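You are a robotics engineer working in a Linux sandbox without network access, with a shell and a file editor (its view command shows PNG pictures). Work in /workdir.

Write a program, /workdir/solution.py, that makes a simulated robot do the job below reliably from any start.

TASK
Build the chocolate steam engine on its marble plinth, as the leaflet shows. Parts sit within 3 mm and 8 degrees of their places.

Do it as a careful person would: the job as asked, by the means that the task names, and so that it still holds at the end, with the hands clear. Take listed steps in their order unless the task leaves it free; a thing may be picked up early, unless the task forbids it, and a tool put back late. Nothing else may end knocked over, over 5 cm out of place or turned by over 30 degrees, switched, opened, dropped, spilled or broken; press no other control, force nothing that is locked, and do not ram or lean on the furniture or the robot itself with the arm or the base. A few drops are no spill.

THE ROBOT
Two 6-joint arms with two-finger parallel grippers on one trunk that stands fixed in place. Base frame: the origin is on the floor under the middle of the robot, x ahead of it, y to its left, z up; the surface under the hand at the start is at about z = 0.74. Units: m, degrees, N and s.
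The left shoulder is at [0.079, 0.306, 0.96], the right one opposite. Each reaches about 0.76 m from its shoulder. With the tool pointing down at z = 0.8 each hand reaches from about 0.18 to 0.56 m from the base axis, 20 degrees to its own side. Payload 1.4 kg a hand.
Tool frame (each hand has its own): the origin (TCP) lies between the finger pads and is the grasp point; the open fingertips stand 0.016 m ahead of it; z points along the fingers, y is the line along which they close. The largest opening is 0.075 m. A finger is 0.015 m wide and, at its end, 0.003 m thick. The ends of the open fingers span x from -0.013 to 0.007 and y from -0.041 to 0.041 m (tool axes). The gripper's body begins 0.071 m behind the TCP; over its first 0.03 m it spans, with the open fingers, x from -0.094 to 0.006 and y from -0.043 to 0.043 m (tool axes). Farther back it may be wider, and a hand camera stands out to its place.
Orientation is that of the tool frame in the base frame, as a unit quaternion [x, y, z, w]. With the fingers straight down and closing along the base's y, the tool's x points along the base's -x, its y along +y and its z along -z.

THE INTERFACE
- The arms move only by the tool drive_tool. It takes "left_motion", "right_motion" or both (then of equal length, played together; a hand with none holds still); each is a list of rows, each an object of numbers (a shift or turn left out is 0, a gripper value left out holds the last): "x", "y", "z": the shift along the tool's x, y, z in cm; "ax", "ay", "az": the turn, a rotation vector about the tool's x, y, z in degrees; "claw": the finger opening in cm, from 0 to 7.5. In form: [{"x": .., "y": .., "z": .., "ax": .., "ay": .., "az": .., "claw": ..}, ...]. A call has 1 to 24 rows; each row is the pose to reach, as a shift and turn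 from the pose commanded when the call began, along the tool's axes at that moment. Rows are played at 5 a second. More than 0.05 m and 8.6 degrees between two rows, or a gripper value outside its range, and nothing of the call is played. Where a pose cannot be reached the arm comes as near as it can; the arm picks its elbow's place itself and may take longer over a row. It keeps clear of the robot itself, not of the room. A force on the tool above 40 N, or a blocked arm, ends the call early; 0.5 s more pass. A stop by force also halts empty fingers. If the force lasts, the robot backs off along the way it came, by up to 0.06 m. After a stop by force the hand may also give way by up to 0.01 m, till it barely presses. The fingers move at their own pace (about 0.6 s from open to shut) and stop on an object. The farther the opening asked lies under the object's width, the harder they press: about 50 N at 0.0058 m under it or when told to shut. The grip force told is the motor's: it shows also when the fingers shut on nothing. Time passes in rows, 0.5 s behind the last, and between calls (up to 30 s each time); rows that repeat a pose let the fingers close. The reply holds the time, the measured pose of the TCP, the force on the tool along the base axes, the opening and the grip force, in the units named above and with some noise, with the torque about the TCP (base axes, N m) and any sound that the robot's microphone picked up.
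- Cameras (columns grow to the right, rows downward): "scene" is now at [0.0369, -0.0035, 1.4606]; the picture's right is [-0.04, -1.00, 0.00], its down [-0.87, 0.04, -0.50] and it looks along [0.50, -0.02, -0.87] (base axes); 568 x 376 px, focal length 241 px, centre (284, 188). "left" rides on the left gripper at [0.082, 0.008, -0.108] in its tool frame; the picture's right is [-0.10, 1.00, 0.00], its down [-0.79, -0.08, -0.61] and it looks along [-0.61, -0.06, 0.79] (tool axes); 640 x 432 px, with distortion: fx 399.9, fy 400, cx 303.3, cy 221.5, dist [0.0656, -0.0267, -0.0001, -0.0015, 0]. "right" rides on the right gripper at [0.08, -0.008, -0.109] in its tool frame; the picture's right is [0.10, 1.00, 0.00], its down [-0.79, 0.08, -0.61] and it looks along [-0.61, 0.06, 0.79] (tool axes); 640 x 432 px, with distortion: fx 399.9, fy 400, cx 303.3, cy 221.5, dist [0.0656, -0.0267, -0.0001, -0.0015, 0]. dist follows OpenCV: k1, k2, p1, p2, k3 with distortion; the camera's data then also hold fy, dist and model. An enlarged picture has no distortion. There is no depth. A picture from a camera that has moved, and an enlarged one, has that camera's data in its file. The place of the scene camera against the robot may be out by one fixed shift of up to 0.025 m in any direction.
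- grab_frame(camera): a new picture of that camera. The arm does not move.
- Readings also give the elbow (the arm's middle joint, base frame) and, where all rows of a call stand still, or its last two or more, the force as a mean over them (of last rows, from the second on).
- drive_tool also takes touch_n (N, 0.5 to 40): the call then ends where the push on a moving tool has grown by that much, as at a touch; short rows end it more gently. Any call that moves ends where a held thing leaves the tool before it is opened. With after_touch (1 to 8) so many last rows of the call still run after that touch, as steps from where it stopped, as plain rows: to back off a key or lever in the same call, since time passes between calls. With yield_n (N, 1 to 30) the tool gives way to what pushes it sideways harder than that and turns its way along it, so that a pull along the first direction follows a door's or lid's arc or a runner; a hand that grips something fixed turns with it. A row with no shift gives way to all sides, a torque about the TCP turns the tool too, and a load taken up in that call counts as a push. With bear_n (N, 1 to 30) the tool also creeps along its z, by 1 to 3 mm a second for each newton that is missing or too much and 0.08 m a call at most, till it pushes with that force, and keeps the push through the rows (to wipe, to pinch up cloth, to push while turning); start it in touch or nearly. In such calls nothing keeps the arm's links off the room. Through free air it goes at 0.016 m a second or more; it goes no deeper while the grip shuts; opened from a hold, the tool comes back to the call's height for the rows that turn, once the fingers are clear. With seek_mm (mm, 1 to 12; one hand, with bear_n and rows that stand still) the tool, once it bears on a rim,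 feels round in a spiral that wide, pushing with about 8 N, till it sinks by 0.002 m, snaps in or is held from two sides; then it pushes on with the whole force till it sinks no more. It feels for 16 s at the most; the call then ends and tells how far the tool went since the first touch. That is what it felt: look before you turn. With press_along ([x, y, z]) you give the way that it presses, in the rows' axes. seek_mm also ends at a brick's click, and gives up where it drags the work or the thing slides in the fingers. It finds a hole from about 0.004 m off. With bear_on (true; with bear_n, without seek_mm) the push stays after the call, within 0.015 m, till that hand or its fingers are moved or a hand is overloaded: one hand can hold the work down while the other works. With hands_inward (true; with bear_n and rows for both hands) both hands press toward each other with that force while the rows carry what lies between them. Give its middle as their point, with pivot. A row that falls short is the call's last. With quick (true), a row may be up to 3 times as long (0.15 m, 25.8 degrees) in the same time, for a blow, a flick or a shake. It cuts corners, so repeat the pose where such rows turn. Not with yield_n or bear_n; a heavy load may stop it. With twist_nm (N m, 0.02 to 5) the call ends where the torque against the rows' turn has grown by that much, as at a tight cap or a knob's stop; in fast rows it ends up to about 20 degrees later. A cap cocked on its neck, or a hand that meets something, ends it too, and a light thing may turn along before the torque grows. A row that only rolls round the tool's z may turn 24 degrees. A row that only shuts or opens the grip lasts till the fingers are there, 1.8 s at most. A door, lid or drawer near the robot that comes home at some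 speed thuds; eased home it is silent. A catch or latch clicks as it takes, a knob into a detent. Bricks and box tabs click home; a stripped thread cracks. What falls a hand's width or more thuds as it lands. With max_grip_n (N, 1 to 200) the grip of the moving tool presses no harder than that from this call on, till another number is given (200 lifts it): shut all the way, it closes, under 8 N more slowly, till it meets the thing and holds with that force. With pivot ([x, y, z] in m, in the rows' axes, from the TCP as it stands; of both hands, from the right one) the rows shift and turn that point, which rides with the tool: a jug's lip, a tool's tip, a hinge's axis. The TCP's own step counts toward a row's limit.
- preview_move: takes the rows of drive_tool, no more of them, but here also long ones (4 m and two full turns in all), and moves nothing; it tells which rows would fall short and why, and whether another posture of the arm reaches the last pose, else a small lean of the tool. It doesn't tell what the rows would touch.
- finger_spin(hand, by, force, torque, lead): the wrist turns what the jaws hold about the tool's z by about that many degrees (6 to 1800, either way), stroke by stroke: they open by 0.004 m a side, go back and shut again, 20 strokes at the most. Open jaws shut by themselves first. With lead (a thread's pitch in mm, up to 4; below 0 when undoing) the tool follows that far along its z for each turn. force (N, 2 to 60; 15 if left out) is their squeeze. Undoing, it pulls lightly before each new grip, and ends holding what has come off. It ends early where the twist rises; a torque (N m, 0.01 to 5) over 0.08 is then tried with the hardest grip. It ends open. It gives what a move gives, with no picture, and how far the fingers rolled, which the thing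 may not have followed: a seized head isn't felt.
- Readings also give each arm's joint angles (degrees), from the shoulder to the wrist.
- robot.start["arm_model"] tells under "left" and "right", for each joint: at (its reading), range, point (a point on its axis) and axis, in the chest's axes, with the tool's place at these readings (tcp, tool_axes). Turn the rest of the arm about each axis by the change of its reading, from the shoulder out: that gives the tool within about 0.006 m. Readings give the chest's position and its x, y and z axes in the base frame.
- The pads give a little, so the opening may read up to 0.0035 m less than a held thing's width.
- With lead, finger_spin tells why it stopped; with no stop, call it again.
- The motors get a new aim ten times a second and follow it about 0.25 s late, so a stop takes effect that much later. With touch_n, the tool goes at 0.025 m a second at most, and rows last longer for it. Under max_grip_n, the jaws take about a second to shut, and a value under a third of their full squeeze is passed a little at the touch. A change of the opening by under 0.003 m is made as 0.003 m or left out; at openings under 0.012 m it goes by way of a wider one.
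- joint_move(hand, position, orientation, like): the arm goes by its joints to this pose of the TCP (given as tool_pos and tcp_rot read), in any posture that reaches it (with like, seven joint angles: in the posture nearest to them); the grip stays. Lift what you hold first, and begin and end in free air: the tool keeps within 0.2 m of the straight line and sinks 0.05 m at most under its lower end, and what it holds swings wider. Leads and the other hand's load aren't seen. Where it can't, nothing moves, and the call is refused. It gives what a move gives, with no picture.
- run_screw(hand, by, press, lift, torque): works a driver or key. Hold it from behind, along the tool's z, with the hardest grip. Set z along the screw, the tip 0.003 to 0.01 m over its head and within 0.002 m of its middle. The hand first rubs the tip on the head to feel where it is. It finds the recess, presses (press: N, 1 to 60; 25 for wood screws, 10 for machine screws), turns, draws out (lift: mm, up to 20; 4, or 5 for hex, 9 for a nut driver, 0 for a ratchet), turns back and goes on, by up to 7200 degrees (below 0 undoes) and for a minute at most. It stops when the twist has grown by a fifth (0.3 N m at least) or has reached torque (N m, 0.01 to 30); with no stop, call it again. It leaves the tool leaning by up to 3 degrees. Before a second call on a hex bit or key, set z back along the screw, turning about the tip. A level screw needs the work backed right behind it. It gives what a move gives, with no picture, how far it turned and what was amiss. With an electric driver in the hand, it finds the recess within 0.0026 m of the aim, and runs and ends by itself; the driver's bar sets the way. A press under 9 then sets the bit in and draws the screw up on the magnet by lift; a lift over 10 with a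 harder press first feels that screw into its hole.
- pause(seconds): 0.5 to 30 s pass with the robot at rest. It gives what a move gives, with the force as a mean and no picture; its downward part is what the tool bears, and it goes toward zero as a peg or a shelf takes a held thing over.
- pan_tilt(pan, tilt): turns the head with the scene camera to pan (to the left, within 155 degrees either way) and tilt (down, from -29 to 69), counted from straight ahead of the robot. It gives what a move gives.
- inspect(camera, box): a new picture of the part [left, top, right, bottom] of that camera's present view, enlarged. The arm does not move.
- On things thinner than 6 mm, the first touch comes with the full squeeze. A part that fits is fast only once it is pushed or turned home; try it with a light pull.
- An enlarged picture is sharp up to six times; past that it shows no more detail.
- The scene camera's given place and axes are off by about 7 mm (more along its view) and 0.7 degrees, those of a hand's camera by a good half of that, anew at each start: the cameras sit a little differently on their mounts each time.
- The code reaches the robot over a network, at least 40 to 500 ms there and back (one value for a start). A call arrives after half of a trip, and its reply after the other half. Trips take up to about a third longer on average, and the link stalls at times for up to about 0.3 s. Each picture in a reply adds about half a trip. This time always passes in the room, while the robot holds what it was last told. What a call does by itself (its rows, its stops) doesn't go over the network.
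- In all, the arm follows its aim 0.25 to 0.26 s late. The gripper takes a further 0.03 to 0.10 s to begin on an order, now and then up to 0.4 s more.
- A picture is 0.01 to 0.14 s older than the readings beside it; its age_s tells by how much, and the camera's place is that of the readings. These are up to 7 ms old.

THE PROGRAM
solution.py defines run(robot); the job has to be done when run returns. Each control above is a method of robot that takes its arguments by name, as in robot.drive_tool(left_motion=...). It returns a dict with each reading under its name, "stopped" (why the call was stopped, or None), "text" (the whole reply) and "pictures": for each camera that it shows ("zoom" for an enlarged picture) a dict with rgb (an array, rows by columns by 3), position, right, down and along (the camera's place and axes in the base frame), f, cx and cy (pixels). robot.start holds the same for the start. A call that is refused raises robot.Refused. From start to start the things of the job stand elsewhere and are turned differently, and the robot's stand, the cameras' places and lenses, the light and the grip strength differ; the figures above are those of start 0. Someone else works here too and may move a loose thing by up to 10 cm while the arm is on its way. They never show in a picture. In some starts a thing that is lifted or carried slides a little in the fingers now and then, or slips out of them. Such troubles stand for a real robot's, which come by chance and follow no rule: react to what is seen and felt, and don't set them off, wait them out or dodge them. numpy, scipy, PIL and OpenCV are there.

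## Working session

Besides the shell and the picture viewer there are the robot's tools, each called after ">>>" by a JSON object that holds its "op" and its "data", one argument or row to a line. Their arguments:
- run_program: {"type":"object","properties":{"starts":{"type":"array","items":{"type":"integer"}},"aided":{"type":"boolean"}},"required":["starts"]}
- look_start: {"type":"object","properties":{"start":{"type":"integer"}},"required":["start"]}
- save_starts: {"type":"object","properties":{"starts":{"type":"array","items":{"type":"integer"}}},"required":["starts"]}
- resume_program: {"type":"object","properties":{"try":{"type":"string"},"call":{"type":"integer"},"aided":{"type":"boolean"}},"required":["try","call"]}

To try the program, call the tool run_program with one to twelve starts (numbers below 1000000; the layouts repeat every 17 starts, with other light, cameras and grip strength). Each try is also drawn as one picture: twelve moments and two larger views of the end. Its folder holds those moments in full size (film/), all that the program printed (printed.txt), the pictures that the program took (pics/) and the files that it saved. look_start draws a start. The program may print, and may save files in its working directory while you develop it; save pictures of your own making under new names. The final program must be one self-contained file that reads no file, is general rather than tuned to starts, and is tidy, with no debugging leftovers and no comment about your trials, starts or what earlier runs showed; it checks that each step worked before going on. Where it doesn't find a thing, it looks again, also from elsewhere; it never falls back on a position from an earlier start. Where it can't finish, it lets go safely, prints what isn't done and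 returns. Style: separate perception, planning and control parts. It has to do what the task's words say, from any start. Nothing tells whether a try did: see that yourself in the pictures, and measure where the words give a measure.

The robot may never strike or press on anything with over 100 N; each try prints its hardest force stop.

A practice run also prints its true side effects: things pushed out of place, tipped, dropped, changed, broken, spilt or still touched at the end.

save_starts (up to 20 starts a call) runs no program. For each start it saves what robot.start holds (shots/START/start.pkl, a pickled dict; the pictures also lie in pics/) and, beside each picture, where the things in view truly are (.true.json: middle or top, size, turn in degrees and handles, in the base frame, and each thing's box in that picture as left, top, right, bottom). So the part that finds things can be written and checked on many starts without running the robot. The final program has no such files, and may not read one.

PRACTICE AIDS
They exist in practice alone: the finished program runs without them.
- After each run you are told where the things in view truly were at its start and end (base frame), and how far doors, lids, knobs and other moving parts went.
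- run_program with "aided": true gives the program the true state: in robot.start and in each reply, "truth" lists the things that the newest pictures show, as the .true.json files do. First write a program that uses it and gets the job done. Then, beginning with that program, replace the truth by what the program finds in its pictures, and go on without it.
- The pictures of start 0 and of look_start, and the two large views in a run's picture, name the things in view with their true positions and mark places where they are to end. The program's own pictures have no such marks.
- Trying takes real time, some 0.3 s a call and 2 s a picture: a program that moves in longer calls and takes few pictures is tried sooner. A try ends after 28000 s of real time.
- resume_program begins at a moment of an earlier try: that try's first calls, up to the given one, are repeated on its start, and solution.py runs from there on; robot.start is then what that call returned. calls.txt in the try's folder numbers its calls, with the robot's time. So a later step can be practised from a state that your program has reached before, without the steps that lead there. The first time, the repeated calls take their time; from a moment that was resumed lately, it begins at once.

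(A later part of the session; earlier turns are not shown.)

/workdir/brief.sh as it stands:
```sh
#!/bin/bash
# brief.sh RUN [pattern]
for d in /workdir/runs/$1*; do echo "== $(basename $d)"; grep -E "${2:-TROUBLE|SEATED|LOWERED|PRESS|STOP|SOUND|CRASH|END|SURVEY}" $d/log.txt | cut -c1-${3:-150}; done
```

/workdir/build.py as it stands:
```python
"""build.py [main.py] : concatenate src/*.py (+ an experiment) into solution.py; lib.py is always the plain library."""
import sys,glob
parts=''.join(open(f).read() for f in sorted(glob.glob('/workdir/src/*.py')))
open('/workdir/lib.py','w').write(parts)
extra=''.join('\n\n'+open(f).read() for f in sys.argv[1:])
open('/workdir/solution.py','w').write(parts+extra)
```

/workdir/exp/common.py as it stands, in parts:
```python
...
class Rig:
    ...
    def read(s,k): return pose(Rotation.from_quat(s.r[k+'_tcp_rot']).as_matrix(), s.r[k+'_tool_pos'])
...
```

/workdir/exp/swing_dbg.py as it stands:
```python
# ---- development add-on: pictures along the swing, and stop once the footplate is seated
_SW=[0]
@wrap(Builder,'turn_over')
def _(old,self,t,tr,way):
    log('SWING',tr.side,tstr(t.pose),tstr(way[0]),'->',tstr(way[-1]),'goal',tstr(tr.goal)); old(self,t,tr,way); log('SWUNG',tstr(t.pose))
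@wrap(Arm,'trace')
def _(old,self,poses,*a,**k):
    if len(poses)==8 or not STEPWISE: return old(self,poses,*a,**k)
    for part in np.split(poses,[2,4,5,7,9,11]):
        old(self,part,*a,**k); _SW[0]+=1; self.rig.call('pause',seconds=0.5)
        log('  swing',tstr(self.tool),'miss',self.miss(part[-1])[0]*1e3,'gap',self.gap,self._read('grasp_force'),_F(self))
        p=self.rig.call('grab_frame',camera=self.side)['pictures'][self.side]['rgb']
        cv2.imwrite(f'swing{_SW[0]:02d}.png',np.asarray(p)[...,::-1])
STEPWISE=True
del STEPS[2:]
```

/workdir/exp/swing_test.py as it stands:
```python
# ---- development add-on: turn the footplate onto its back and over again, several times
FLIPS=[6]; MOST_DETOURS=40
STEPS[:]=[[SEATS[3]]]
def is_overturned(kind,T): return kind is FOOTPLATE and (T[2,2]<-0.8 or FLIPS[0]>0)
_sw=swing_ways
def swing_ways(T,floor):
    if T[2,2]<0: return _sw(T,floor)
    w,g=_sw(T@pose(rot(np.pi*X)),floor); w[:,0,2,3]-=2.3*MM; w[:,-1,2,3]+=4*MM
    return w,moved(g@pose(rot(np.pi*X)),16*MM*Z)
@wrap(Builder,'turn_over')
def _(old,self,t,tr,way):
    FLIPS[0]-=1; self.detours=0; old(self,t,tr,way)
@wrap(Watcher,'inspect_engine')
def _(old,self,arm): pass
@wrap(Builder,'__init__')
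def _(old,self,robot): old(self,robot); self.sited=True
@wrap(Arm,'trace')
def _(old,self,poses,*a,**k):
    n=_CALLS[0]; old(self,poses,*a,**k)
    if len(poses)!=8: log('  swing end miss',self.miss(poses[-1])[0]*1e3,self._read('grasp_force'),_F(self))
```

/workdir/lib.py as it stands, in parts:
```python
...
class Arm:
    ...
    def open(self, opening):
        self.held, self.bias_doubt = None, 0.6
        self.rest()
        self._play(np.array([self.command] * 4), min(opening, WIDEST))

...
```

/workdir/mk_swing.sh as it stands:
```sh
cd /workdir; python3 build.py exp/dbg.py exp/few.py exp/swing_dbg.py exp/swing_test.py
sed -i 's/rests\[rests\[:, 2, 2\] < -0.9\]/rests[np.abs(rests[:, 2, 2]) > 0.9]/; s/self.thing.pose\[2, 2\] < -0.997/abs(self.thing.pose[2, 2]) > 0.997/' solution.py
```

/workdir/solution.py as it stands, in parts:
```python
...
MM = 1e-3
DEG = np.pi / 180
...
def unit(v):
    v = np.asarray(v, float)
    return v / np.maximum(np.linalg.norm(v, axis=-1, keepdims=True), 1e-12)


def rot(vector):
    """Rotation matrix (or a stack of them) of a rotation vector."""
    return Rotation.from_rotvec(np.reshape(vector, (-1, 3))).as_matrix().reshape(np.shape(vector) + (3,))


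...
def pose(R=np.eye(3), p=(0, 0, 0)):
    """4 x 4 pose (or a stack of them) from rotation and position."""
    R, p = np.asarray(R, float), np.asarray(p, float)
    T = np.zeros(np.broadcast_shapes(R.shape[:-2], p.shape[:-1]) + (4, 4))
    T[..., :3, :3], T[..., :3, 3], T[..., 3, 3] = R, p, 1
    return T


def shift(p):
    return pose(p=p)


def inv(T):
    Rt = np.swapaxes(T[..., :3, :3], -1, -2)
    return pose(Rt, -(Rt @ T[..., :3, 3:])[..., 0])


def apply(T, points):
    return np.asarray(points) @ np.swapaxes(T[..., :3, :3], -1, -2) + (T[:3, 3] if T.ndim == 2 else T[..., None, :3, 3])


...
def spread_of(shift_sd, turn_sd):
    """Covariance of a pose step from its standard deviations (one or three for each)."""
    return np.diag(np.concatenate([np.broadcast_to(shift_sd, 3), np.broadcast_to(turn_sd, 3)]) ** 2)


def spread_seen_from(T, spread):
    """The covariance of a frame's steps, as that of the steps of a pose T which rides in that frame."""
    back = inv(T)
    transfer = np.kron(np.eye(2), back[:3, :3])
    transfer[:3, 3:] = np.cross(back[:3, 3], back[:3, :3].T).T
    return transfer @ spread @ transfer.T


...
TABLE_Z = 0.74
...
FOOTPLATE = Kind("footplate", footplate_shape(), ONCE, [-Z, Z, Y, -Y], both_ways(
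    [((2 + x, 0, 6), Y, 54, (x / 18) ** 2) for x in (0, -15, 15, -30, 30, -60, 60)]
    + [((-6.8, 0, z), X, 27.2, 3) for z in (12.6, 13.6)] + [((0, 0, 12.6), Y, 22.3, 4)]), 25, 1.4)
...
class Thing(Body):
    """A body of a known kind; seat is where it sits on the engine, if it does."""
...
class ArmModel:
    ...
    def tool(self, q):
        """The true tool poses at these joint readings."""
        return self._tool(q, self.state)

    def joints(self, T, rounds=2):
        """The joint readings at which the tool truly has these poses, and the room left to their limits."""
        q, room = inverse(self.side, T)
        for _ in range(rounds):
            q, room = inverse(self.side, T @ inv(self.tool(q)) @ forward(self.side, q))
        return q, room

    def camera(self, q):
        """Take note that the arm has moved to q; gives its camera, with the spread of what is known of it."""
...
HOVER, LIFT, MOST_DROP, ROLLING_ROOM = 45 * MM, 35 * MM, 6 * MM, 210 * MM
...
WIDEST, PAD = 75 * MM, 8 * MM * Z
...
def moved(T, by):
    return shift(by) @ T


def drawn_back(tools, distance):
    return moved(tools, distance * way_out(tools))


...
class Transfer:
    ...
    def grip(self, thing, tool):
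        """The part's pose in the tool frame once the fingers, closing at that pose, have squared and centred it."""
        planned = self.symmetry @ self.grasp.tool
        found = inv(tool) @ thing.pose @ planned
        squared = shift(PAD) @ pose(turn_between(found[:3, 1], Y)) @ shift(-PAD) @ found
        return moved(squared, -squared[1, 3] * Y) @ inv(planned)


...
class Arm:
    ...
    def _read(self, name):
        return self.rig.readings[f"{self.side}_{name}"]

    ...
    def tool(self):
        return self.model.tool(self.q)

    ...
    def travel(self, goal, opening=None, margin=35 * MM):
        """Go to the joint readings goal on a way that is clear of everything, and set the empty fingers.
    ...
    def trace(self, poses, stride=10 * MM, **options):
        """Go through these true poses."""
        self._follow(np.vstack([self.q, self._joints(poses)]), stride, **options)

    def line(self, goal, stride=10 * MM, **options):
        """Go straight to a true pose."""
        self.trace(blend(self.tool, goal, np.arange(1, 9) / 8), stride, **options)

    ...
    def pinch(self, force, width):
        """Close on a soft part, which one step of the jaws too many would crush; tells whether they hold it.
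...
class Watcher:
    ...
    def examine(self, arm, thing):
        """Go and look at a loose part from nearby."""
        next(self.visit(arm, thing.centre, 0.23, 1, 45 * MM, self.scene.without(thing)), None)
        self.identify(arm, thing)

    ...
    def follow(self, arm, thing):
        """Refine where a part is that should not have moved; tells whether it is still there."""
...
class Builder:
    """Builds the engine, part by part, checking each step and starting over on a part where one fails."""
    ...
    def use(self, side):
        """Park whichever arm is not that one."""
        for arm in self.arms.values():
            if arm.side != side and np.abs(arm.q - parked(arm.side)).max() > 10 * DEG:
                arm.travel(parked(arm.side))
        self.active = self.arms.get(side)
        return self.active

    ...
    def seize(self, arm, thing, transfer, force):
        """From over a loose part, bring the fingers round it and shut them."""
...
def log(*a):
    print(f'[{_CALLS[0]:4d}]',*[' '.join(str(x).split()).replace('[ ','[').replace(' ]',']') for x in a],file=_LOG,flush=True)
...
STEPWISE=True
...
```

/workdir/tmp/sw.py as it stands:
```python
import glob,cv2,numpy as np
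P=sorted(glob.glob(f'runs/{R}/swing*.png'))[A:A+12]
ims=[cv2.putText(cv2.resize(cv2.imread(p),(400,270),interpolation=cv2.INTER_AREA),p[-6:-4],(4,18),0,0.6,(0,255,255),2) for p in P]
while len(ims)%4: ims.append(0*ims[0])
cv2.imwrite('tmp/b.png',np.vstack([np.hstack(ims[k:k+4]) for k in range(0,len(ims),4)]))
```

```bash
cd /workdir; ./brief.sh 069 "SWING|SWUNG|swing|CLOSE|STOP|SOUND|TROUBLE" 135
```

```text
== 069_start0
[  69] CLOSE gap 52.7 F 22.8 moved [0.3 0.7 0.]
[  97] SWING left (350,499,742) 0^ yaw120 (391,428,756) 5v yaw-60 -> (298,589,762) 25v yaw-60 goal (340,516,756) 0v yaw-60
[ 114] CLOSE gap 53.7 F 5.7 moved [0.3 -0.2 -0.8]
[ 116] swing (395,424,839) 15v yaw-60 miss [-0.5 1.7 0.8] gap 0.0535 5.3 [1. -1. -2.]
[ 119] swing (396,424,928) 24v yaw-60 miss [-1.1 0.3 1.7] gap 0.0537 5.1 [-0. -0. -2.]
[ 123] swing (387,434,925) 44v yaw-60 miss [3. -1.7 3.3] gap 0.0537 6.2 [-0. -1. -1.]
[ 127] swing (359,483,927) 46v yaw-59 miss [-0.2 3. -9.2] gap 0.0537 5.5 [0. -2. 2.]
[ 130] swing (331,533,886) 45v yaw-60 miss [0.4 0.9 0.4] gap 0.0537 5.2 [-0. -1. 0.]
[ 133] swing (311,570,836) 39v yaw-60 miss [0. -2.1 2.2] gap 0.0537 5.9 [-0. -1. 0.]
[ 136] swing (300,588,761) 25v yaw-60 miss [0.1 -0.5 1.8] gap 0.0537 5.7 [0. 2. -2.]
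[ 137] swing end miss [0.1 -0.5 1.8] 5.7 [0. 2. -2.]
[ 144] SWUNG (259,661,744) 0^ yaw120
[ 174] CLOSE gap 53.0 F 22.8 moved [0.1 -0.4 -0.4]
[ 201] SWING left (349,500,742) 1^ yaw120 (390,429,756) 5v yaw-60 -> (297,590,762) 25v yaw-60 goal (339,517,756) 0v yaw-60
[ 218] CLOSE gap 53.7 F 6.1 moved [0.3 -0.8 -0.7]
[ 220] swing (391,428,839) 15v yaw-60 miss [0.7 0.7 0.7] gap 0.0535 5.3 [-0. -0. -1.]
[ 223] swing (394,426,927) 25v yaw-60 miss [-1.2 1.5 2.5] gap 0.0535 5.4 [0. 0. -1.]
[ 227] swing (386,437,925) 44v yaw-60 miss [2.2 -1.8 3.1] gap 0.0537 6.4 [1. -0. 0.]
[ 231] swing (358,486,927) 46v yaw-59 miss [-1.5 3.4 -9.7] gap 0.0537 5.7 [0. -2. 2.]
[ 235] swing (336,527,919) 51v yaw-57 miss [-7. 10.2 -34.5] gap 0.0535 5.8 [0. -2. 8.]
[ 239] swing (310,569,850) 42v yaw-59 miss [-0.8 2.9 -12.8] gap 0.0535 5.9 [-1. -1. 6.]
[ 241] STOP stopped in row 6 (left hand): the held thing left the tool; the commanded pose is now the measured one []
[ 241] TROUBLE the part has slipped out of the fingers
[ 286] CLOSE gap 53.0 F 23.8 moved [-0. -0.4 -0.4]
[ 317] SWING left (408,220,758) 1v yaw-90 (407,305,758) 25v yaw90 -> (408,119,758) 5v yaw90 goal (408,201,740) 0^ yaw90
[ 332] CLOSE gap 53.5 F 7.8 moved [0.3 0.4 -0.1]
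[ 334] swing (407,307,834) 34v yaw90 miss [0.1 -1.5 2.7] gap 0.0537 5.1 [-1. -0. -2.]
[ 337] swing (408,309,926) 44v yaw90 miss [-0.3 -2.1 0.7] gap 0.0537 5.9 [-0. -0. -2.]
[ 341] swing (406,295,926) 24v yaw90 miss [1.8 3. 2.3] gap 0.0548 1.6 [-1. -0. -2.]
[ 345] swing (407,235,924) 25v yaw90 miss [0.1 1.3 -6.9] gap 0.0548 2.4 [-1. 1. 2.]
[ 348] swing (408,179,884) 24v yaw90 miss [-0.4 2.4 1.6] gap 0.054 3.9 [-0. 0. -1.]
[ 350] STOP stopped in row 9 (left hand): the held thing left the tool; the commanded pose is now the measured one []
[ 350] TROUBLE the part has slipped out of the fingers
[ 366] SWING left (403,197,742) 1^ yaw90 (403,117,756) 5v yaw90 -> (403,302,761) 35v yaw90 goal (403,217,756) 0v yaw-90
[ 388] CLOSE gap 53.7 F 6.3 moved [0.8 -0.2 -0.3]
[ 391] swing (401,115,834) 4v yaw90 miss [2. 2. 4.5] gap 0.0537 5.7 [0. 0. -1.]
[ 395] swing (402,114,925) 15v yaw90 miss [0.4 2.1 4.6] gap 0.0537 5.8 [-1. 1. -2.]
[ 399] swing (401,127,924) 53v yaw90 miss [2.3 -3.4 2.8] gap 0.0537 5.9 [1. -0. -1.]
[ 403] swing (402,181,926) 57v yaw89 miss [0.9 5.9 -10.4] gap 0.0537 5.7 [-1. -1. 1.]
[ 407] swing (405,235,901) 58v yaw90 miss [-1.3 6.6 -17.] gap 0.0537 6.2 [-1. -0. 6.]
[ 409] STOP stopped in row 8 (left hand): the held thing left the tool; the commanded pose is now the measured one []
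[ 409] TROUBLE the part has slipped in the fingers
[ 427] SWING left (396,297,741) 1^ yaw-76 (415,219,756) 5v yaw104 -> (371,400,761) 35v yaw104 goal (391,317,756) 0v yaw104
[ 442] CLOSE gap 53.7 F 5.9 moved [-0.2 -0.1 -0.5]
[ 444] swing (416,216,836) 4v yaw104 miss [0.9 1.4 2.8] gap 0.0537 5.6 [0. 1. -0.]
[ 448] swing (418,214,926) 15v yaw104 miss [-0.7 1.8 3.5] gap 0.0537 5.8 [-1. 0. -2.]
[ 451] swing (414,227,927) 54v yaw104 miss [1.4 -3.2 0.1] gap 0.0537 5.8 [1. -0. -2.]
[ 455] swing (401,279,927) 57v yaw104 miss [-1. 6.2 -11.7] gap 0.0537 5.3 [-1. -2. 3.]
[ 459] swing (391,334,898) 57v yaw103 miss [-4.1 4.2 -14.3] gap 0.0537 6.3 [-2. -1. 4.]
[ 461] STOP stopped in row 7 (left hand): the held thing left the tool; the commanded pose is now the measured one []
[ 461] TROUBLE the part has slipped in the fingers
[ 479] SWING left (373,388,758) 1v yaw106 (350,466,758) 5v yaw106 -> (401,287,758) 25v yaw106 goal (378,368,740) 0^ yaw-74
[ 498] CLOSE gap 53.7 F 4.9 moved [-0.2 -0.2 -0.2]
[ 500] swing (350,468,838) 15v yaw106 miss [1.2 0.8 1.8] gap 0.0537 4.8 [-0. 0. -1.]
[ 503] swing (351,472,929) 25v yaw106 miss [0.5 -1.8 0.6] gap 0.0537 4.4 [1. 0. -2.]
[ 507] swing (355,459,925) 44v yaw106 miss [-1.1 2.5 3.9] gap 0.0537 4.8 [0. -0. -0.]
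[ 511] swing (370,404,926) 46v yaw105 miss [0.4 -2.3 -8.3] gap 0.0537 4.4 [-1. 1. 2.]
[ 514] swing (386,349,886) 45v yaw106 miss [-0. 0. -0.1] gap 0.0537 5.5 [-1. 1. 0.]
[ 517] swing (395,311,839) 40v yaw105 miss [1.5 -1. -1.6] gap 0.0537 4.9 [-2. 1. -0.]
[ 521] swing (403,290,766) 26v yaw106 miss [-0.6 -1.6 -7.3] gap 0.0537 4.5 [1. -2. 3.]
[ 522] swing end miss [-0.6 -1.6 -7.3] 4.5 [1. -2. 3.]
[ 533] SWUNG (422,213,756) 1v yaw105
[ 547] SWING left (424,214,756) 1v yaw106 (401,297,757) 35v yaw106 -> (451,118,758) 5v yaw106 goal (429,195,740) 0^ yaw-74
[ 564] CLOSE gap 53.7 F 5.7 moved [0.4 0.7 -0.6]
[ 567] swing (400,300,834) 44v yaw106 miss [1.5 -2.8 2.7] gap 0.0537 5.6 [0. -0. -2.]
[ 570] swing (401,299,924) 54v yaw106 miss [0.6 -1. 2.6] gap 0.0537 6.0 [-0. -0. -2.]
[ 574] swing (404,286,927) 14v yaw106 miss [-0.6 4. 2.] gap 0.0537 5.7 [-1. 0. -1.]
[ 578] swing (419,232,925) 15v yaw105 miss [1.2 -1.7 -6.4] gap 0.0537 5.8 [-1. 1. 1.]
[ 582] swing (432,184,898) 16v yaw105 miss [2.5 -6.8 -11.] gap 0.0537 5.4 [-2. 2. 3.]
[ 584] STOP stopped in row 11 (left hand): the held thing left the tool; the commanded pose is now the measured one []
[ 584] TROUBLE the part has slipped out of the fingers
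[ 633] CLOSE gap 53.0 F 23.2 moved [0.5 0.1 -0.2]
[ 672] SWING left (409,243,758) 1v yaw90 (409,326,758) 15v yaw90 -> (408,140,758) 15v yaw90 goal (409,223,740) 0^ yaw-90
[ 688] CLOSE gap 53.7 F 7.0 moved [-0.4 -1.1 0.4]
[ 690] swing (407,326,835) 25v yaw90 miss [1.1 -0.5 2.9] gap 0.0535 7.2 [-0. -0. -2.]
[ 693] swing (409,330,929) 34v yaw89 miss [-0.4 -3. -0.3] gap 0.0535 7.2 [0. -1. -2.]
[ 697] swing (407,314,924) 34v yaw90 miss [0.8 3.9 3.8] gap 0.0535 7.2 [0. 1. -1.]
[ 701] swing (408,258,924) 36v yaw90 miss [0.3 -2.5 -7.2] gap 0.0535 7.1 [-0. 1. 2.]
[ 705] swing (409,216,922) 41v yaw88 miss [-1.3 -15.3 -36.9] gap 0.0535 7.4 [-1. 1. 9.]
[ 707] STOP stopped in row 14 (left hand): the held thing left the tool; the commanded pose is now the measured one []
[ 707] TROUBLE the part has slipped out of the fingers
[ 742] CLOSE gap 53.0 F 23.4 moved [0.2 0. -0.]
== 069_start3
[  68] CLOSE gap 53.0 F 24.3 moved [-0.4 -0.6 -0.]
[  95] SWING left (380,327,740) 0^ yaw-90 (380,246,756) 5v yaw-90 -> (380,432,762) 25v yaw-90 goal (380,347,756) 0v yaw90
[ 114] CLOSE gap 53.4 F 6.4 moved [0.3 -0.2 -0.1]
[ 116] swing (380,242,840) 15v yaw-90 miss [0.5 0.9 -0.] gap 0.0534 6.4 [-0. -0. -1.]
[ 119] swing (380,241,929) 25v yaw-90 miss [0.4 1.4 1.1] gap 0.0534 6.5 [-0. -0. -2.]
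[ 123] swing (379,253,924) 44v yaw-90 miss [1.3 -1.8 4.5] gap 0.0534 6.0 [0. 0. -0.]
[ 127] swing (381,310,926) 46v yaw-90 miss [-1. 3.5 -8.3] gap 0.0534 6.0 [-1. -2. 2.]
[ 131] swing (381,357,917) 51v yaw-88 miss [-1.4 11.3 -31.3] gap 0.0534 6.1 [-1. -2. 8.]
[ 135] swing (379,406,849) 42v yaw-88 miss [1.3 2.5 -11.2] gap 0.0534 6.6 [-1. 1. 5.]
[ 137] STOP stopped in row 6 (left hand): the held thing left the tool; the commanded pose is now the measured one []
[ 137] TROUBLE the part has slipped out of the fingers
[ 153] SWING left (376,346,758) 1v yaw94 (382,265,758) 5v yaw-86 -> (369,450,758) 25v yaw-86 goal (375,366,740) 0^ yaw-86
[ 168] CLOSE gap 53.8 F 6.0 moved [0.2 0. -0.4]
[ 170] swing (381,261,837) 15v yaw-86 miss [0.5 0.8 1.5] gap 0.0538 5.5 [0. 1. -1.]
[ 173] swing (382,261,928) 25v yaw-86 miss [-0.6 0.3 1.] gap 0.0534 5.9 [1. -0. -2.]
[ 175] STOP stopped in row 13 (left hand): the held thing left the tool; the commanded pose is now the measured one []
[ 175] TROUBLE the part has slipped out of the fingers
[ 209] CLOSE gap 53.4 F 23.1 moved [0.4 0.3 -0.1]
[ 245] SWING left (382,428,757) 2v yaw-90 (381,344,758) 25v yaw-90 -> (383,530,758) 5v yaw-90 goal (383,449,740) 0^ yaw90
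[ 262] CLOSE gap 53.8 F 7.2 moved [0.5 -0.7 -0.2]
[ 264] swing (380,341,835) 35v yaw-90 miss [0.7 1.9 2.1] gap 0.0534 6.4 [0. -1. -1.]
[ 267] swing (382,340,926) 44v yaw-90 miss [-0.8 1.7 1.] gap 0.0534 6.8 [2. 0. -1.]
[ 271] swing (380,354,926) 24v yaw-90 miss [1. -3.7 2.5] gap 0.0534 7.4 [-1. -1. -2.]
[ 275] swing (380,409,926) 26v yaw-90 miss [1.1 3.5 -8.4] gap 0.0534 6.7 [-0. -2. 1.]
[ 279] swing (382,460,903) 27v yaw-90 miss [-0.1 7.6 -17.] gap 0.0538 4.5 [0. -1. 5.]
[ 281] STOP stopped in row 12 (left hand): the held thing left the tool; the commanded pose is now the measured one []
[ 281] TROUBLE the part has slipped out of the fingers
[ 312] CLOSE gap 53.0 F 23.8 moved [-0.2 0.2 -0.]
[ 340] SWING left (379,328,740) 1^ yaw-90 (379,246,756) 5v yaw-90 -> (379,432,762) 25v yaw-90 goal (380,348,756) 0v yaw90
[ 356] CLOSE gap 53.8 F 5.9 moved [-0.1 0.1 -0.1]
[ 358] swing (380,244,840) 15v yaw-90 miss [0.5 0.3 1.] gap 0.0534 5.4 [0. -0. -2.]
[ 361] swing (380,241,929) 25v yaw-90 miss [0.1 1.5 2.5] gap 0.0534 5.9 [-1. 1. -2.]
[ 364] swing (380,254,926) 44v yaw-90 miss [0.5 -2. 3.3] gap 0.0534 5.7 [0. -1. -0.]
[ 368] swing (381,311,927) 46v yaw-90 miss [-0.8 2.4 -8.4] gap 0.0534 5.6 [-2. -0. 2.]
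[ 372] swing (382,360,912) 50v yaw-88 miss [-1.3 9.5 -25.9] gap 0.0534 5.7 [-0. -3. 6.]
[ 374] STOP stopped in row 12 (left hand): the held thing left the tool; the commanded pose is now the measured one []
[ 374] TROUBLE the part has slipped in the fingers
[ 392] SWING left (373,363,757) 1v yaw106 (396,284,758) 5v yaw106 -> (345,464,758) 25v yaw106 goal (368,382,740) 0^ yaw-74
[ 407] CLOSE gap 53.8 F 6.0 moved [-0.2 -0.1 -0.2]
[ 409] swing (397,282,837) 14v yaw106 miss [0.2 1.1 2.1] gap 0.0538 5.5 [0. 0. -2.]
[ 412] swing (399,280,927) 24v yaw106 miss [-1.6 1.6 3.1] gap 0.0538 5.8 [-0. -0. -1.]
[ 415] swing (393,293,928) 44v yaw106 miss [2.5 -2.8 0.4] gap 0.0538 5.6 [1. 0. -2.]
[ 419] swing (379,347,927) 46v yaw106 miss [-1. 3.3 -9.9] gap 0.0538 5.6 [0. -2. 3.]
[ 423] swing (365,398,898) 47v yaw106 miss [-1.7 5.2 -12.5] gap 0.0538 5.2 [-1. -1. 4.]
[ 427] swing (352,443,851) 41v yaw107 miss [0.1 -1.4 -13.7] gap 0.0523 7.1 [-1. 2. 8.]
[ 429] STOP stopped in row 6 (left hand): the held thing left the tool; the commanded pose is now the measured one []
[ 429] TROUBLE the part has slipped in the fingers
[ 447] SWING left (365,401,741) 1^ yaw-72 (390,325,756) 5v yaw-72 -> (332,501,761) 35v yaw-72 goal (358,420,756) 0v yaw108
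[ 469] CLOSE gap 53.4 F 7.6 moved [-0.4 0.2 -0.5]
[ 472] swing (389,323,835) 5v yaw-72 miss [1. 0.5 5.5] gap 0.0534 7.2 [-0. 1. -1.]
[ 475] swing (390,322,930) 15v yaw-72 miss [0.5 0.4 1.] gap 0.0538 5.5 [-1. 1. -2.]
[ 479] swing (387,331,924) 54v yaw-72 miss [0.8 -1. 4.7] gap 0.0538 5.2 [-1. -1. -1.]
[ 483] swing (370,387,925) 56v yaw-72 miss [-1.9 2.7 -7.7] gap 0.0538 4.8 [-1. -2. 2.]
[ 487] swing (355,436,913) 60v yaw-69 miss [-4.6 5.6 -28.4] gap 0.0538 5.7 [-2. -1. 6.]
[ 491] swing (339,482,834) 49v yaw-72 miss [-0.2 -2.1 3.9] gap 0.0538 5.5 [-1. -1. 0.]
[ 493] STOP stopped in row 5 (left hand): the held thing left the tool; the commanded pose is now the measured one []
[ 493] TROUBLE the part has slipped out of the fingers
[ 509] SWING left (355,414,754) 2v yaw112 (386,337,758) 15v yaw112 -> (317,510,758) 15v yaw112 goal (348,433,740) 0^ yaw-68
[ 526] CLOSE gap 53.8 F 5.4 moved [-0.3 -0.1 -0.1]
[ 528] swing (387,333,835) 24v yaw112 miss [-0.8 1.9 3.4] gap 0.0538 4.6 [-0. 1. -2.]
[ 531] swing (387,333,928) 35v yaw112 miss [-0.3 0.9 1.4] gap 0.0538 5.1 [-2. 1. -2.]
[ 534] swing (380,345,929) 34v yaw112 miss [2.8 -2.7 0.6] gap 0.0538 5.2 [0. 0. -2.]
[ 538] swing (363,395,929) 37v yaw112 miss [-3.7 6. -11.1] gap 0.0538 5.5 [-0. -1. 4.]
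[ 542] swing (343,447,902) 37v yaw112 miss [-3.6 3.9 -15.2] gap 0.0538 6.0 [-2. -1. 8.]
[ 546] swing (323,494,836) 29v yaw112 miss [2. -5.5 2.2] gap 0.0534 3.2 [-0. -1. 1.]
[ 549] swing (314,511,757) 14v yaw112 miss [2.7 -2. 1.6] gap 0.0534 3.3 [-1. 0. 3.]
[ 550] swing end miss [2.7 -2. 1.6] 3.3 [-1. 0. 3.]
[ 558] SWUNG (333,458,740) 1^ yaw-69
[ 575] CLOSE gap 53.0 F 24.9 moved [-0.3 -0.2 0.5]
```

```bash
cd /workdir; python3 -c "R='069_start0';A=0;exec(open('tmp/sw.py').read())"; cp tmp/b.png tmp/c.png; python3 -c "R='069_start0';A=13;exec(open('tmp/sw.py').read())"
```

```text
(no output)
```

View /workdir/tmp/c.png

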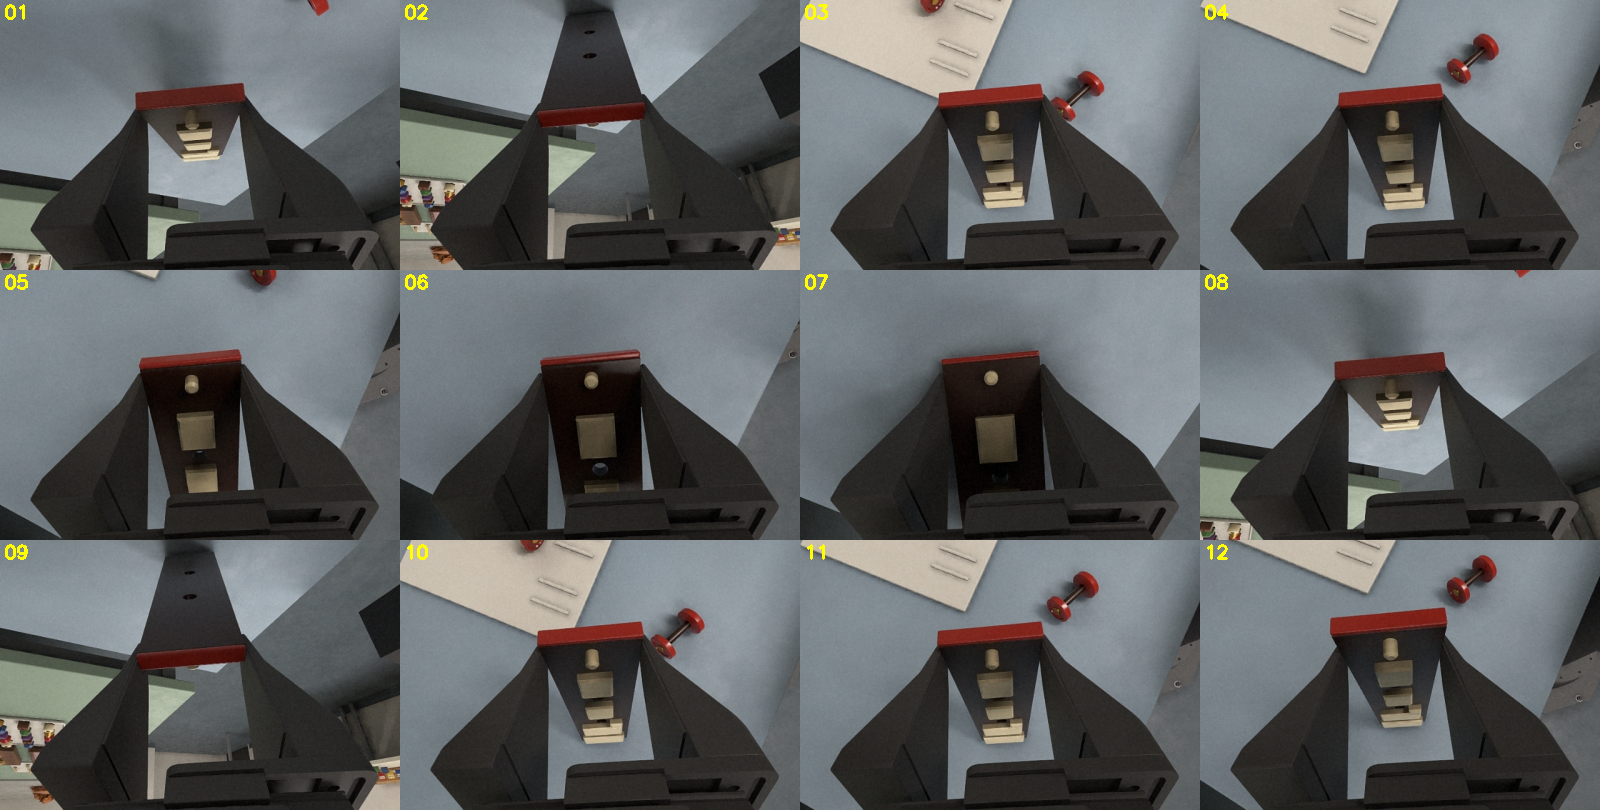

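View /workdir/tmp/b.png

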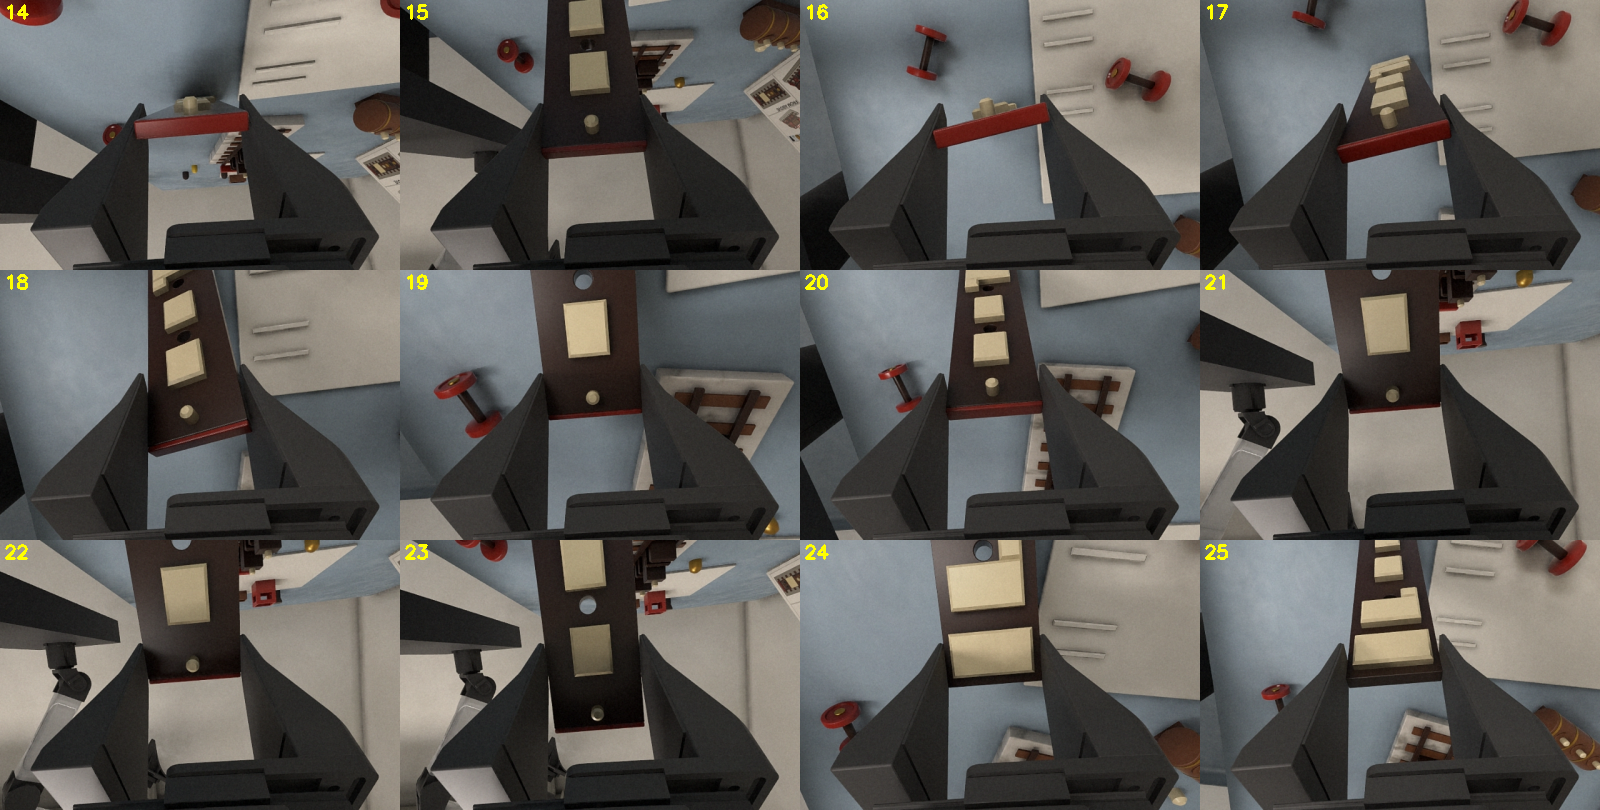

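```bash
cd /workdir; cat > exp/swing_meas.py <<'EOF'
# ---- development add-on: measure how the footplate hangs
def hang(arm,sc,grip,along,tag):
    view=arm.view(apply(arm.tool,PAD)-0.06*Z); tool=view.camera.pose@inv(arm.model.mount)
    P=inv(grip); pinch=apply(P,PAD); long=-np.sign(pinch[0])*X; res=[]
    for b in np.arange(-180,180,10):
        for s in (0,10,20):
            T=tool@shift(PAD)@pose(rot(b*DEG*Y))@shift(-PAD)@grip@shift(s*MM*long)
            if (T[:3,:3]@long)[2]>-0.3: continue
            t=Thing(T,FOOTPLATE.shape,spread_seen_from(shift(-PAD)@inv(tool)@T,spread_of((5*MM,1*MM,5*MM),(1.5*DEG,6*DEG,1.5*DEG))),FOOTPLATE)
            sh,n=_lb(view,t,[x for x in sc.things if x.kind is not FOOTPLATE],[T],0); res.append((sh*min(n/120,1),sh,n,t.pose))
    _,sh,n,T=max(res,key=lambda r:r[0]); d=T[:3,:3]@long; p=apply(inv(T)@tool,PAD)
    log(f'  HANG {tag} sup {sh:.2f}/{n} angle {np.arctan2(d@along,-d[2])/DEG:.0f} lean {np.arctan2(tool[:3,2]@along,-tool[2,2])/DEG:.0f} pad in plate {p*1e3} low {(apply(T,FOOTPLATE.shape.corners)[:,2].min()-TABLE_Z)*1e3:.0f} F {arm._read("grasp_force")}')
EOF
cat > exp/swing_force.py <<'EOF'
FORCES=[25,14,8,40]
SWING_PINCH,SWING_RADIUS=66*MM,167*MM
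def _turn(self,thing,transfer,way):
    FLIPS[0]-=1; self.detours=0; F=FORCES.pop(0); arm=self.use(transfer.side)
    arm.travel(arm.model.joints(drawn_back(way[0],HOVER))[0],transfer.grasp.opening); self.watcher.follow(arm,thing)
    self.seize(arm,thing,transfer,F); grip=transfer.grip(thing,arm.tool); log('SWING force',F,'pad',apply(inv(grip),PAD)*1e3)
    along=unit((way[-1]-way[0])[:3,3]*(1,1,0)); way=moved(way,(arm.tool-way[0])[:3,3])
    up=moved(way[4],40*MM*Z); arm.trace(np.array([*way[1:5],up])); hang(arm,self.scene,grip,along,'top')
    arm.line(moved(way[5],40*MM*Z)); hang(arm,self.scene,grip,along,'back')
    arm.line(up); hang(arm,self.scene,grip,along,'fore')
    arm.trace(np.array([moved(way[4],-30*MM*along),moved(way[3],-40*MM*along),moved(way[2],-40*MM*along),moved(way[1],-40*MM*along),moved(way[0],-40*MM*along+3*MM*Z)]))
    arm.open(WIDEST); arm.line(drawn_back(arm.tool,HOVER)); thing.pose=moved(thing.pose,-30*MM*along); self.watcher.examine(arm,thing)
Builder.turn_over=_turn; FLIPS[0]=4; STEPWISE=False
EOF
sed -i 's#exp/swing_test.py$#exp/swing_test.py "$@"#' mk_swing.sh; bash mk_swing.sh exp/swing_meas.py exp/swing_force.py; tail -3 solution.py
```

```text
    arm.trace(np.array([moved(way[4],-30*MM*along),moved(way[3],-40*MM*along),moved(way[2],-40*MM*along),moved(way[1],-40*MM*along),moved(way[0],-40*MM*along+3*MM*Z)]))
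    arm.open(WIDEST); arm.line(drawn_back(arm.tool,HOVER)); thing.pose=moved(thing.pose,-30*MM*along); self.watcher.examine(arm,thing)
Builder.turn_over=_turn; FLIPS[0]=4; STEPWISE=False
```

>>> {"op": "run_program", "data": {
  "starts": [3]
}}

```text
start 3: the program ran to its end; ended at 855 s after 446 calls; force stops 0; side effects: none; picture: runs/070_start3/film.png
truly, at the start (base frame, m): marble track plinth middle [0.401, 0.135, 0.774], turned 7.0 degrees; chocolate wheelset middle [0.489, 0.493, 0.763], turned 154.0 degrees; chocolate wheelset middle [0.485, 0.263, 0.76], turned 144.0 degrees; chocolate wheelset middle [0.684, 0.2, 0.757], turned -56.0 degrees; chocolate footplate middle [0.58, 0.399, 0.755], turned -90.0 degrees; chocolate boiler middle [0.687, 0.098, 0.768], turned 169.0 degrees; chocolate funnel middle [0.353, 0.023, 0.758], turned -106.0 degrees; steam dome middle [0.592, -0.097, 0.757], turned 77.0 degrees; sand dome middle [0.552, -0.016, 0.748], turned -136.0 degrees; chocolate cab middle [0.585, 0.085, 0.768], turned -46.0 degrees; cab roof middle [0.52, 0.577, 0.749], turned 123.0 degrees; coal bunker middle [0.492, -0.089, 0.756], turned -171.0 degrees; coal truffle middle [0.508, 0.018, 0.752], turned 10.0 degrees; coal truffle middle [0.555, -0.184, 0.758], turned -164.0 degrees; parts board middle [0.574, -0.225, 0.743], turned -78.0 degrees; parts board middle [0.58, 0.395, 0.745], turned -90.0 degrees
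truly, at the end (base frame, m): marble track plinth middle [0.401, 0.135, 0.774], turned 7.0 degrees; chocolate wheelset middle [0.489, 0.493, 0.763], turned 154.0 degrees; chocolate wheelset middle [0.485, 0.263, 0.76], turned 144.0 degrees; chocolate wheelset middle [0.684, 0.2, 0.757], turned -56.0 degrees; chocolate footplate middle [0.398, 0.135, 0.81], turned 7.0 degrees; chocolate boiler middle [0.687, 0.098, 0.768], turned 169.0 degrees; chocolate funnel middle [0.353, 0.023, 0.758], turned -106.0 degrees; steam dome middle [0.592, -0.097, 0.757], turned 77.0 degrees; sand dome middle [0.552, -0.016, 0.748], turned -136.0 degrees; chocolate lamp middle [0.554, -0.258, 0.756], turned 29.0 degrees; chocolate cab middle [0.585, 0.085, 0.768], turned -46.0 degrees; cab roof middle [0.52, 0.577, 0.749], turned 123.0 degrees; coal bunker middle [0.492, -0.089, 0.756], turned -171.0 degrees; coal truffle middle [0.508, 0.018, 0.752], turned 10.0 degrees; coal truffle middle [0.555, -0.184, 0.758], turned -164.0 degrees
Not in place: wheelset, wheelset, wheelset, boiler, bunker, cab, lamp, funnel, steam dome, sand dome, truffle, truffle, roof.
```

```bash
cd /workdir; ./brief.sh 070 "SWING|HANG|SWUNG|swing|CLOSE|STOP|SOUND|TROUBLE|CRASH" 150
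```

```text
== 070_start3
[  69] CLOSE gap 53.0 F 23.8 moved [-0.3 -0.7 0.5]
[ 115] CLOSE gap 53.0 F 24.2 moved [0.2 0.2 -0.]
[ 115] SWING force 25 pad [65.8 0. 8.4]
[ 117] swing end miss [0.4 2.1 3.6] 24.1 [0. 0. -1.]
[ 120] HANG top sup 0.51/257 angle 38 lean 24 pad in plate [90. -0.6 8.5] low 49 F 24.1
[ 124] HANG back sup 0.97/342 angle 41 lean -44 pad in plate [65.7 -0.1 8.5] low 75 F 24.4
[ 128] HANG fore sup 0.52/257 angle 38 lean 24 pad in plate [89.3 -0.8 8.7] low 52 F 24.6
[ 130] swing end miss [1. -0.5 -12.7] 24.4 [-2. 0. 10.]
[ 158] CLOSE gap 53.0 F 24.3 moved [0.1 -0.8 -0.]
[ 200] CLOSE gap 53.4 F 8.5 moved [0.4 0. -0.4]
[ 200] SWING force 14 pad [67.3 0.2 9.4]
[ 202] swing end miss [0.7 2.5 3.2] 12.8 [0. 0. -3.]
[ 205] HANG top sup 0.40/183 angle 59 lean 24 pad in plate [88. 0.3 10.5] low 98 F 13.5
[ 210] HANG back sup 0.67/286 angle 13 lean -43 pad in plate [69.8 -0.3 9.8] low 37 F 12.9
[ 214] HANG fore sup 0.40/181 angle 59 lean 24 pad in plate [87.3 0.1 10.4] low 105 F 12.9
[ 216] swing end miss [1.3 -1.1 -13.2] 13.5 [-1. 0. 8.]
[ 245] CLOSE gap 53.0 F 24.2 moved [0.6 1.1 0.7]
[ 289] CLOSE gap 53.4 F 11.6 moved [0.2 0.2 -0.2]
[ 289] SWING force 8 pad [67. 0.1 8.7]
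[ 291] swing end miss [0.9 2.8 2.9] 11.6 [-1. 1. -2.]
[ 294] HANG top sup 0.51/259 angle 39 lean 24 pad in plate [86.5 -0.4 9.1] low 53 F 12.2
[ 299] HANG back sup 0.97/344 angle 42 lean -43 pad in plate [66.8 -0.1 8.6] low 74 F 11.7
[ 303] HANG fore sup 0.51/259 angle 39 lean 24 pad in plate [86.6 -0.5 9.1] low 56 F 11.7
[ 305] swing end miss [0.9 -0.2 -12.5] 9.9 [-2. 0. 9.]
[ 332] CLOSE gap 53.0 F 24.3 moved [-0.1 0.2 -0.2]
[ 376] CLOSE gap 52.6 F 39.1 moved [0.4 0.2 -0.3]
[ 376] SWING force 40 pad [66.6 0.1 8.8]
[ 377] swing end miss [-0.1 1.7 2.5] 38.6 [1. -0. -1.]
[ 380] HANG top sup 0.50/254 angle 39 lean 24 pad in plate [87.9 -0. 9.1] low 53 F 38.8
[ 384] HANG back sup 0.97/343 angle 41 lean -44 pad in plate [66.4 -0.1 8.9] low 74 F 38.7
[ 388] HANG fore sup 0.50/256 angle 39 lean 24 pad in plate [87.2 -0. 9.4] low 56 F 39.4
[ 390] swing end miss [-0.7 1.7 -12.5] 38.8 [-1. -0. 8.]
[ 412] CLOSE gap 53.0 F 24.8 moved [-0.1 -0. -0.1]
```

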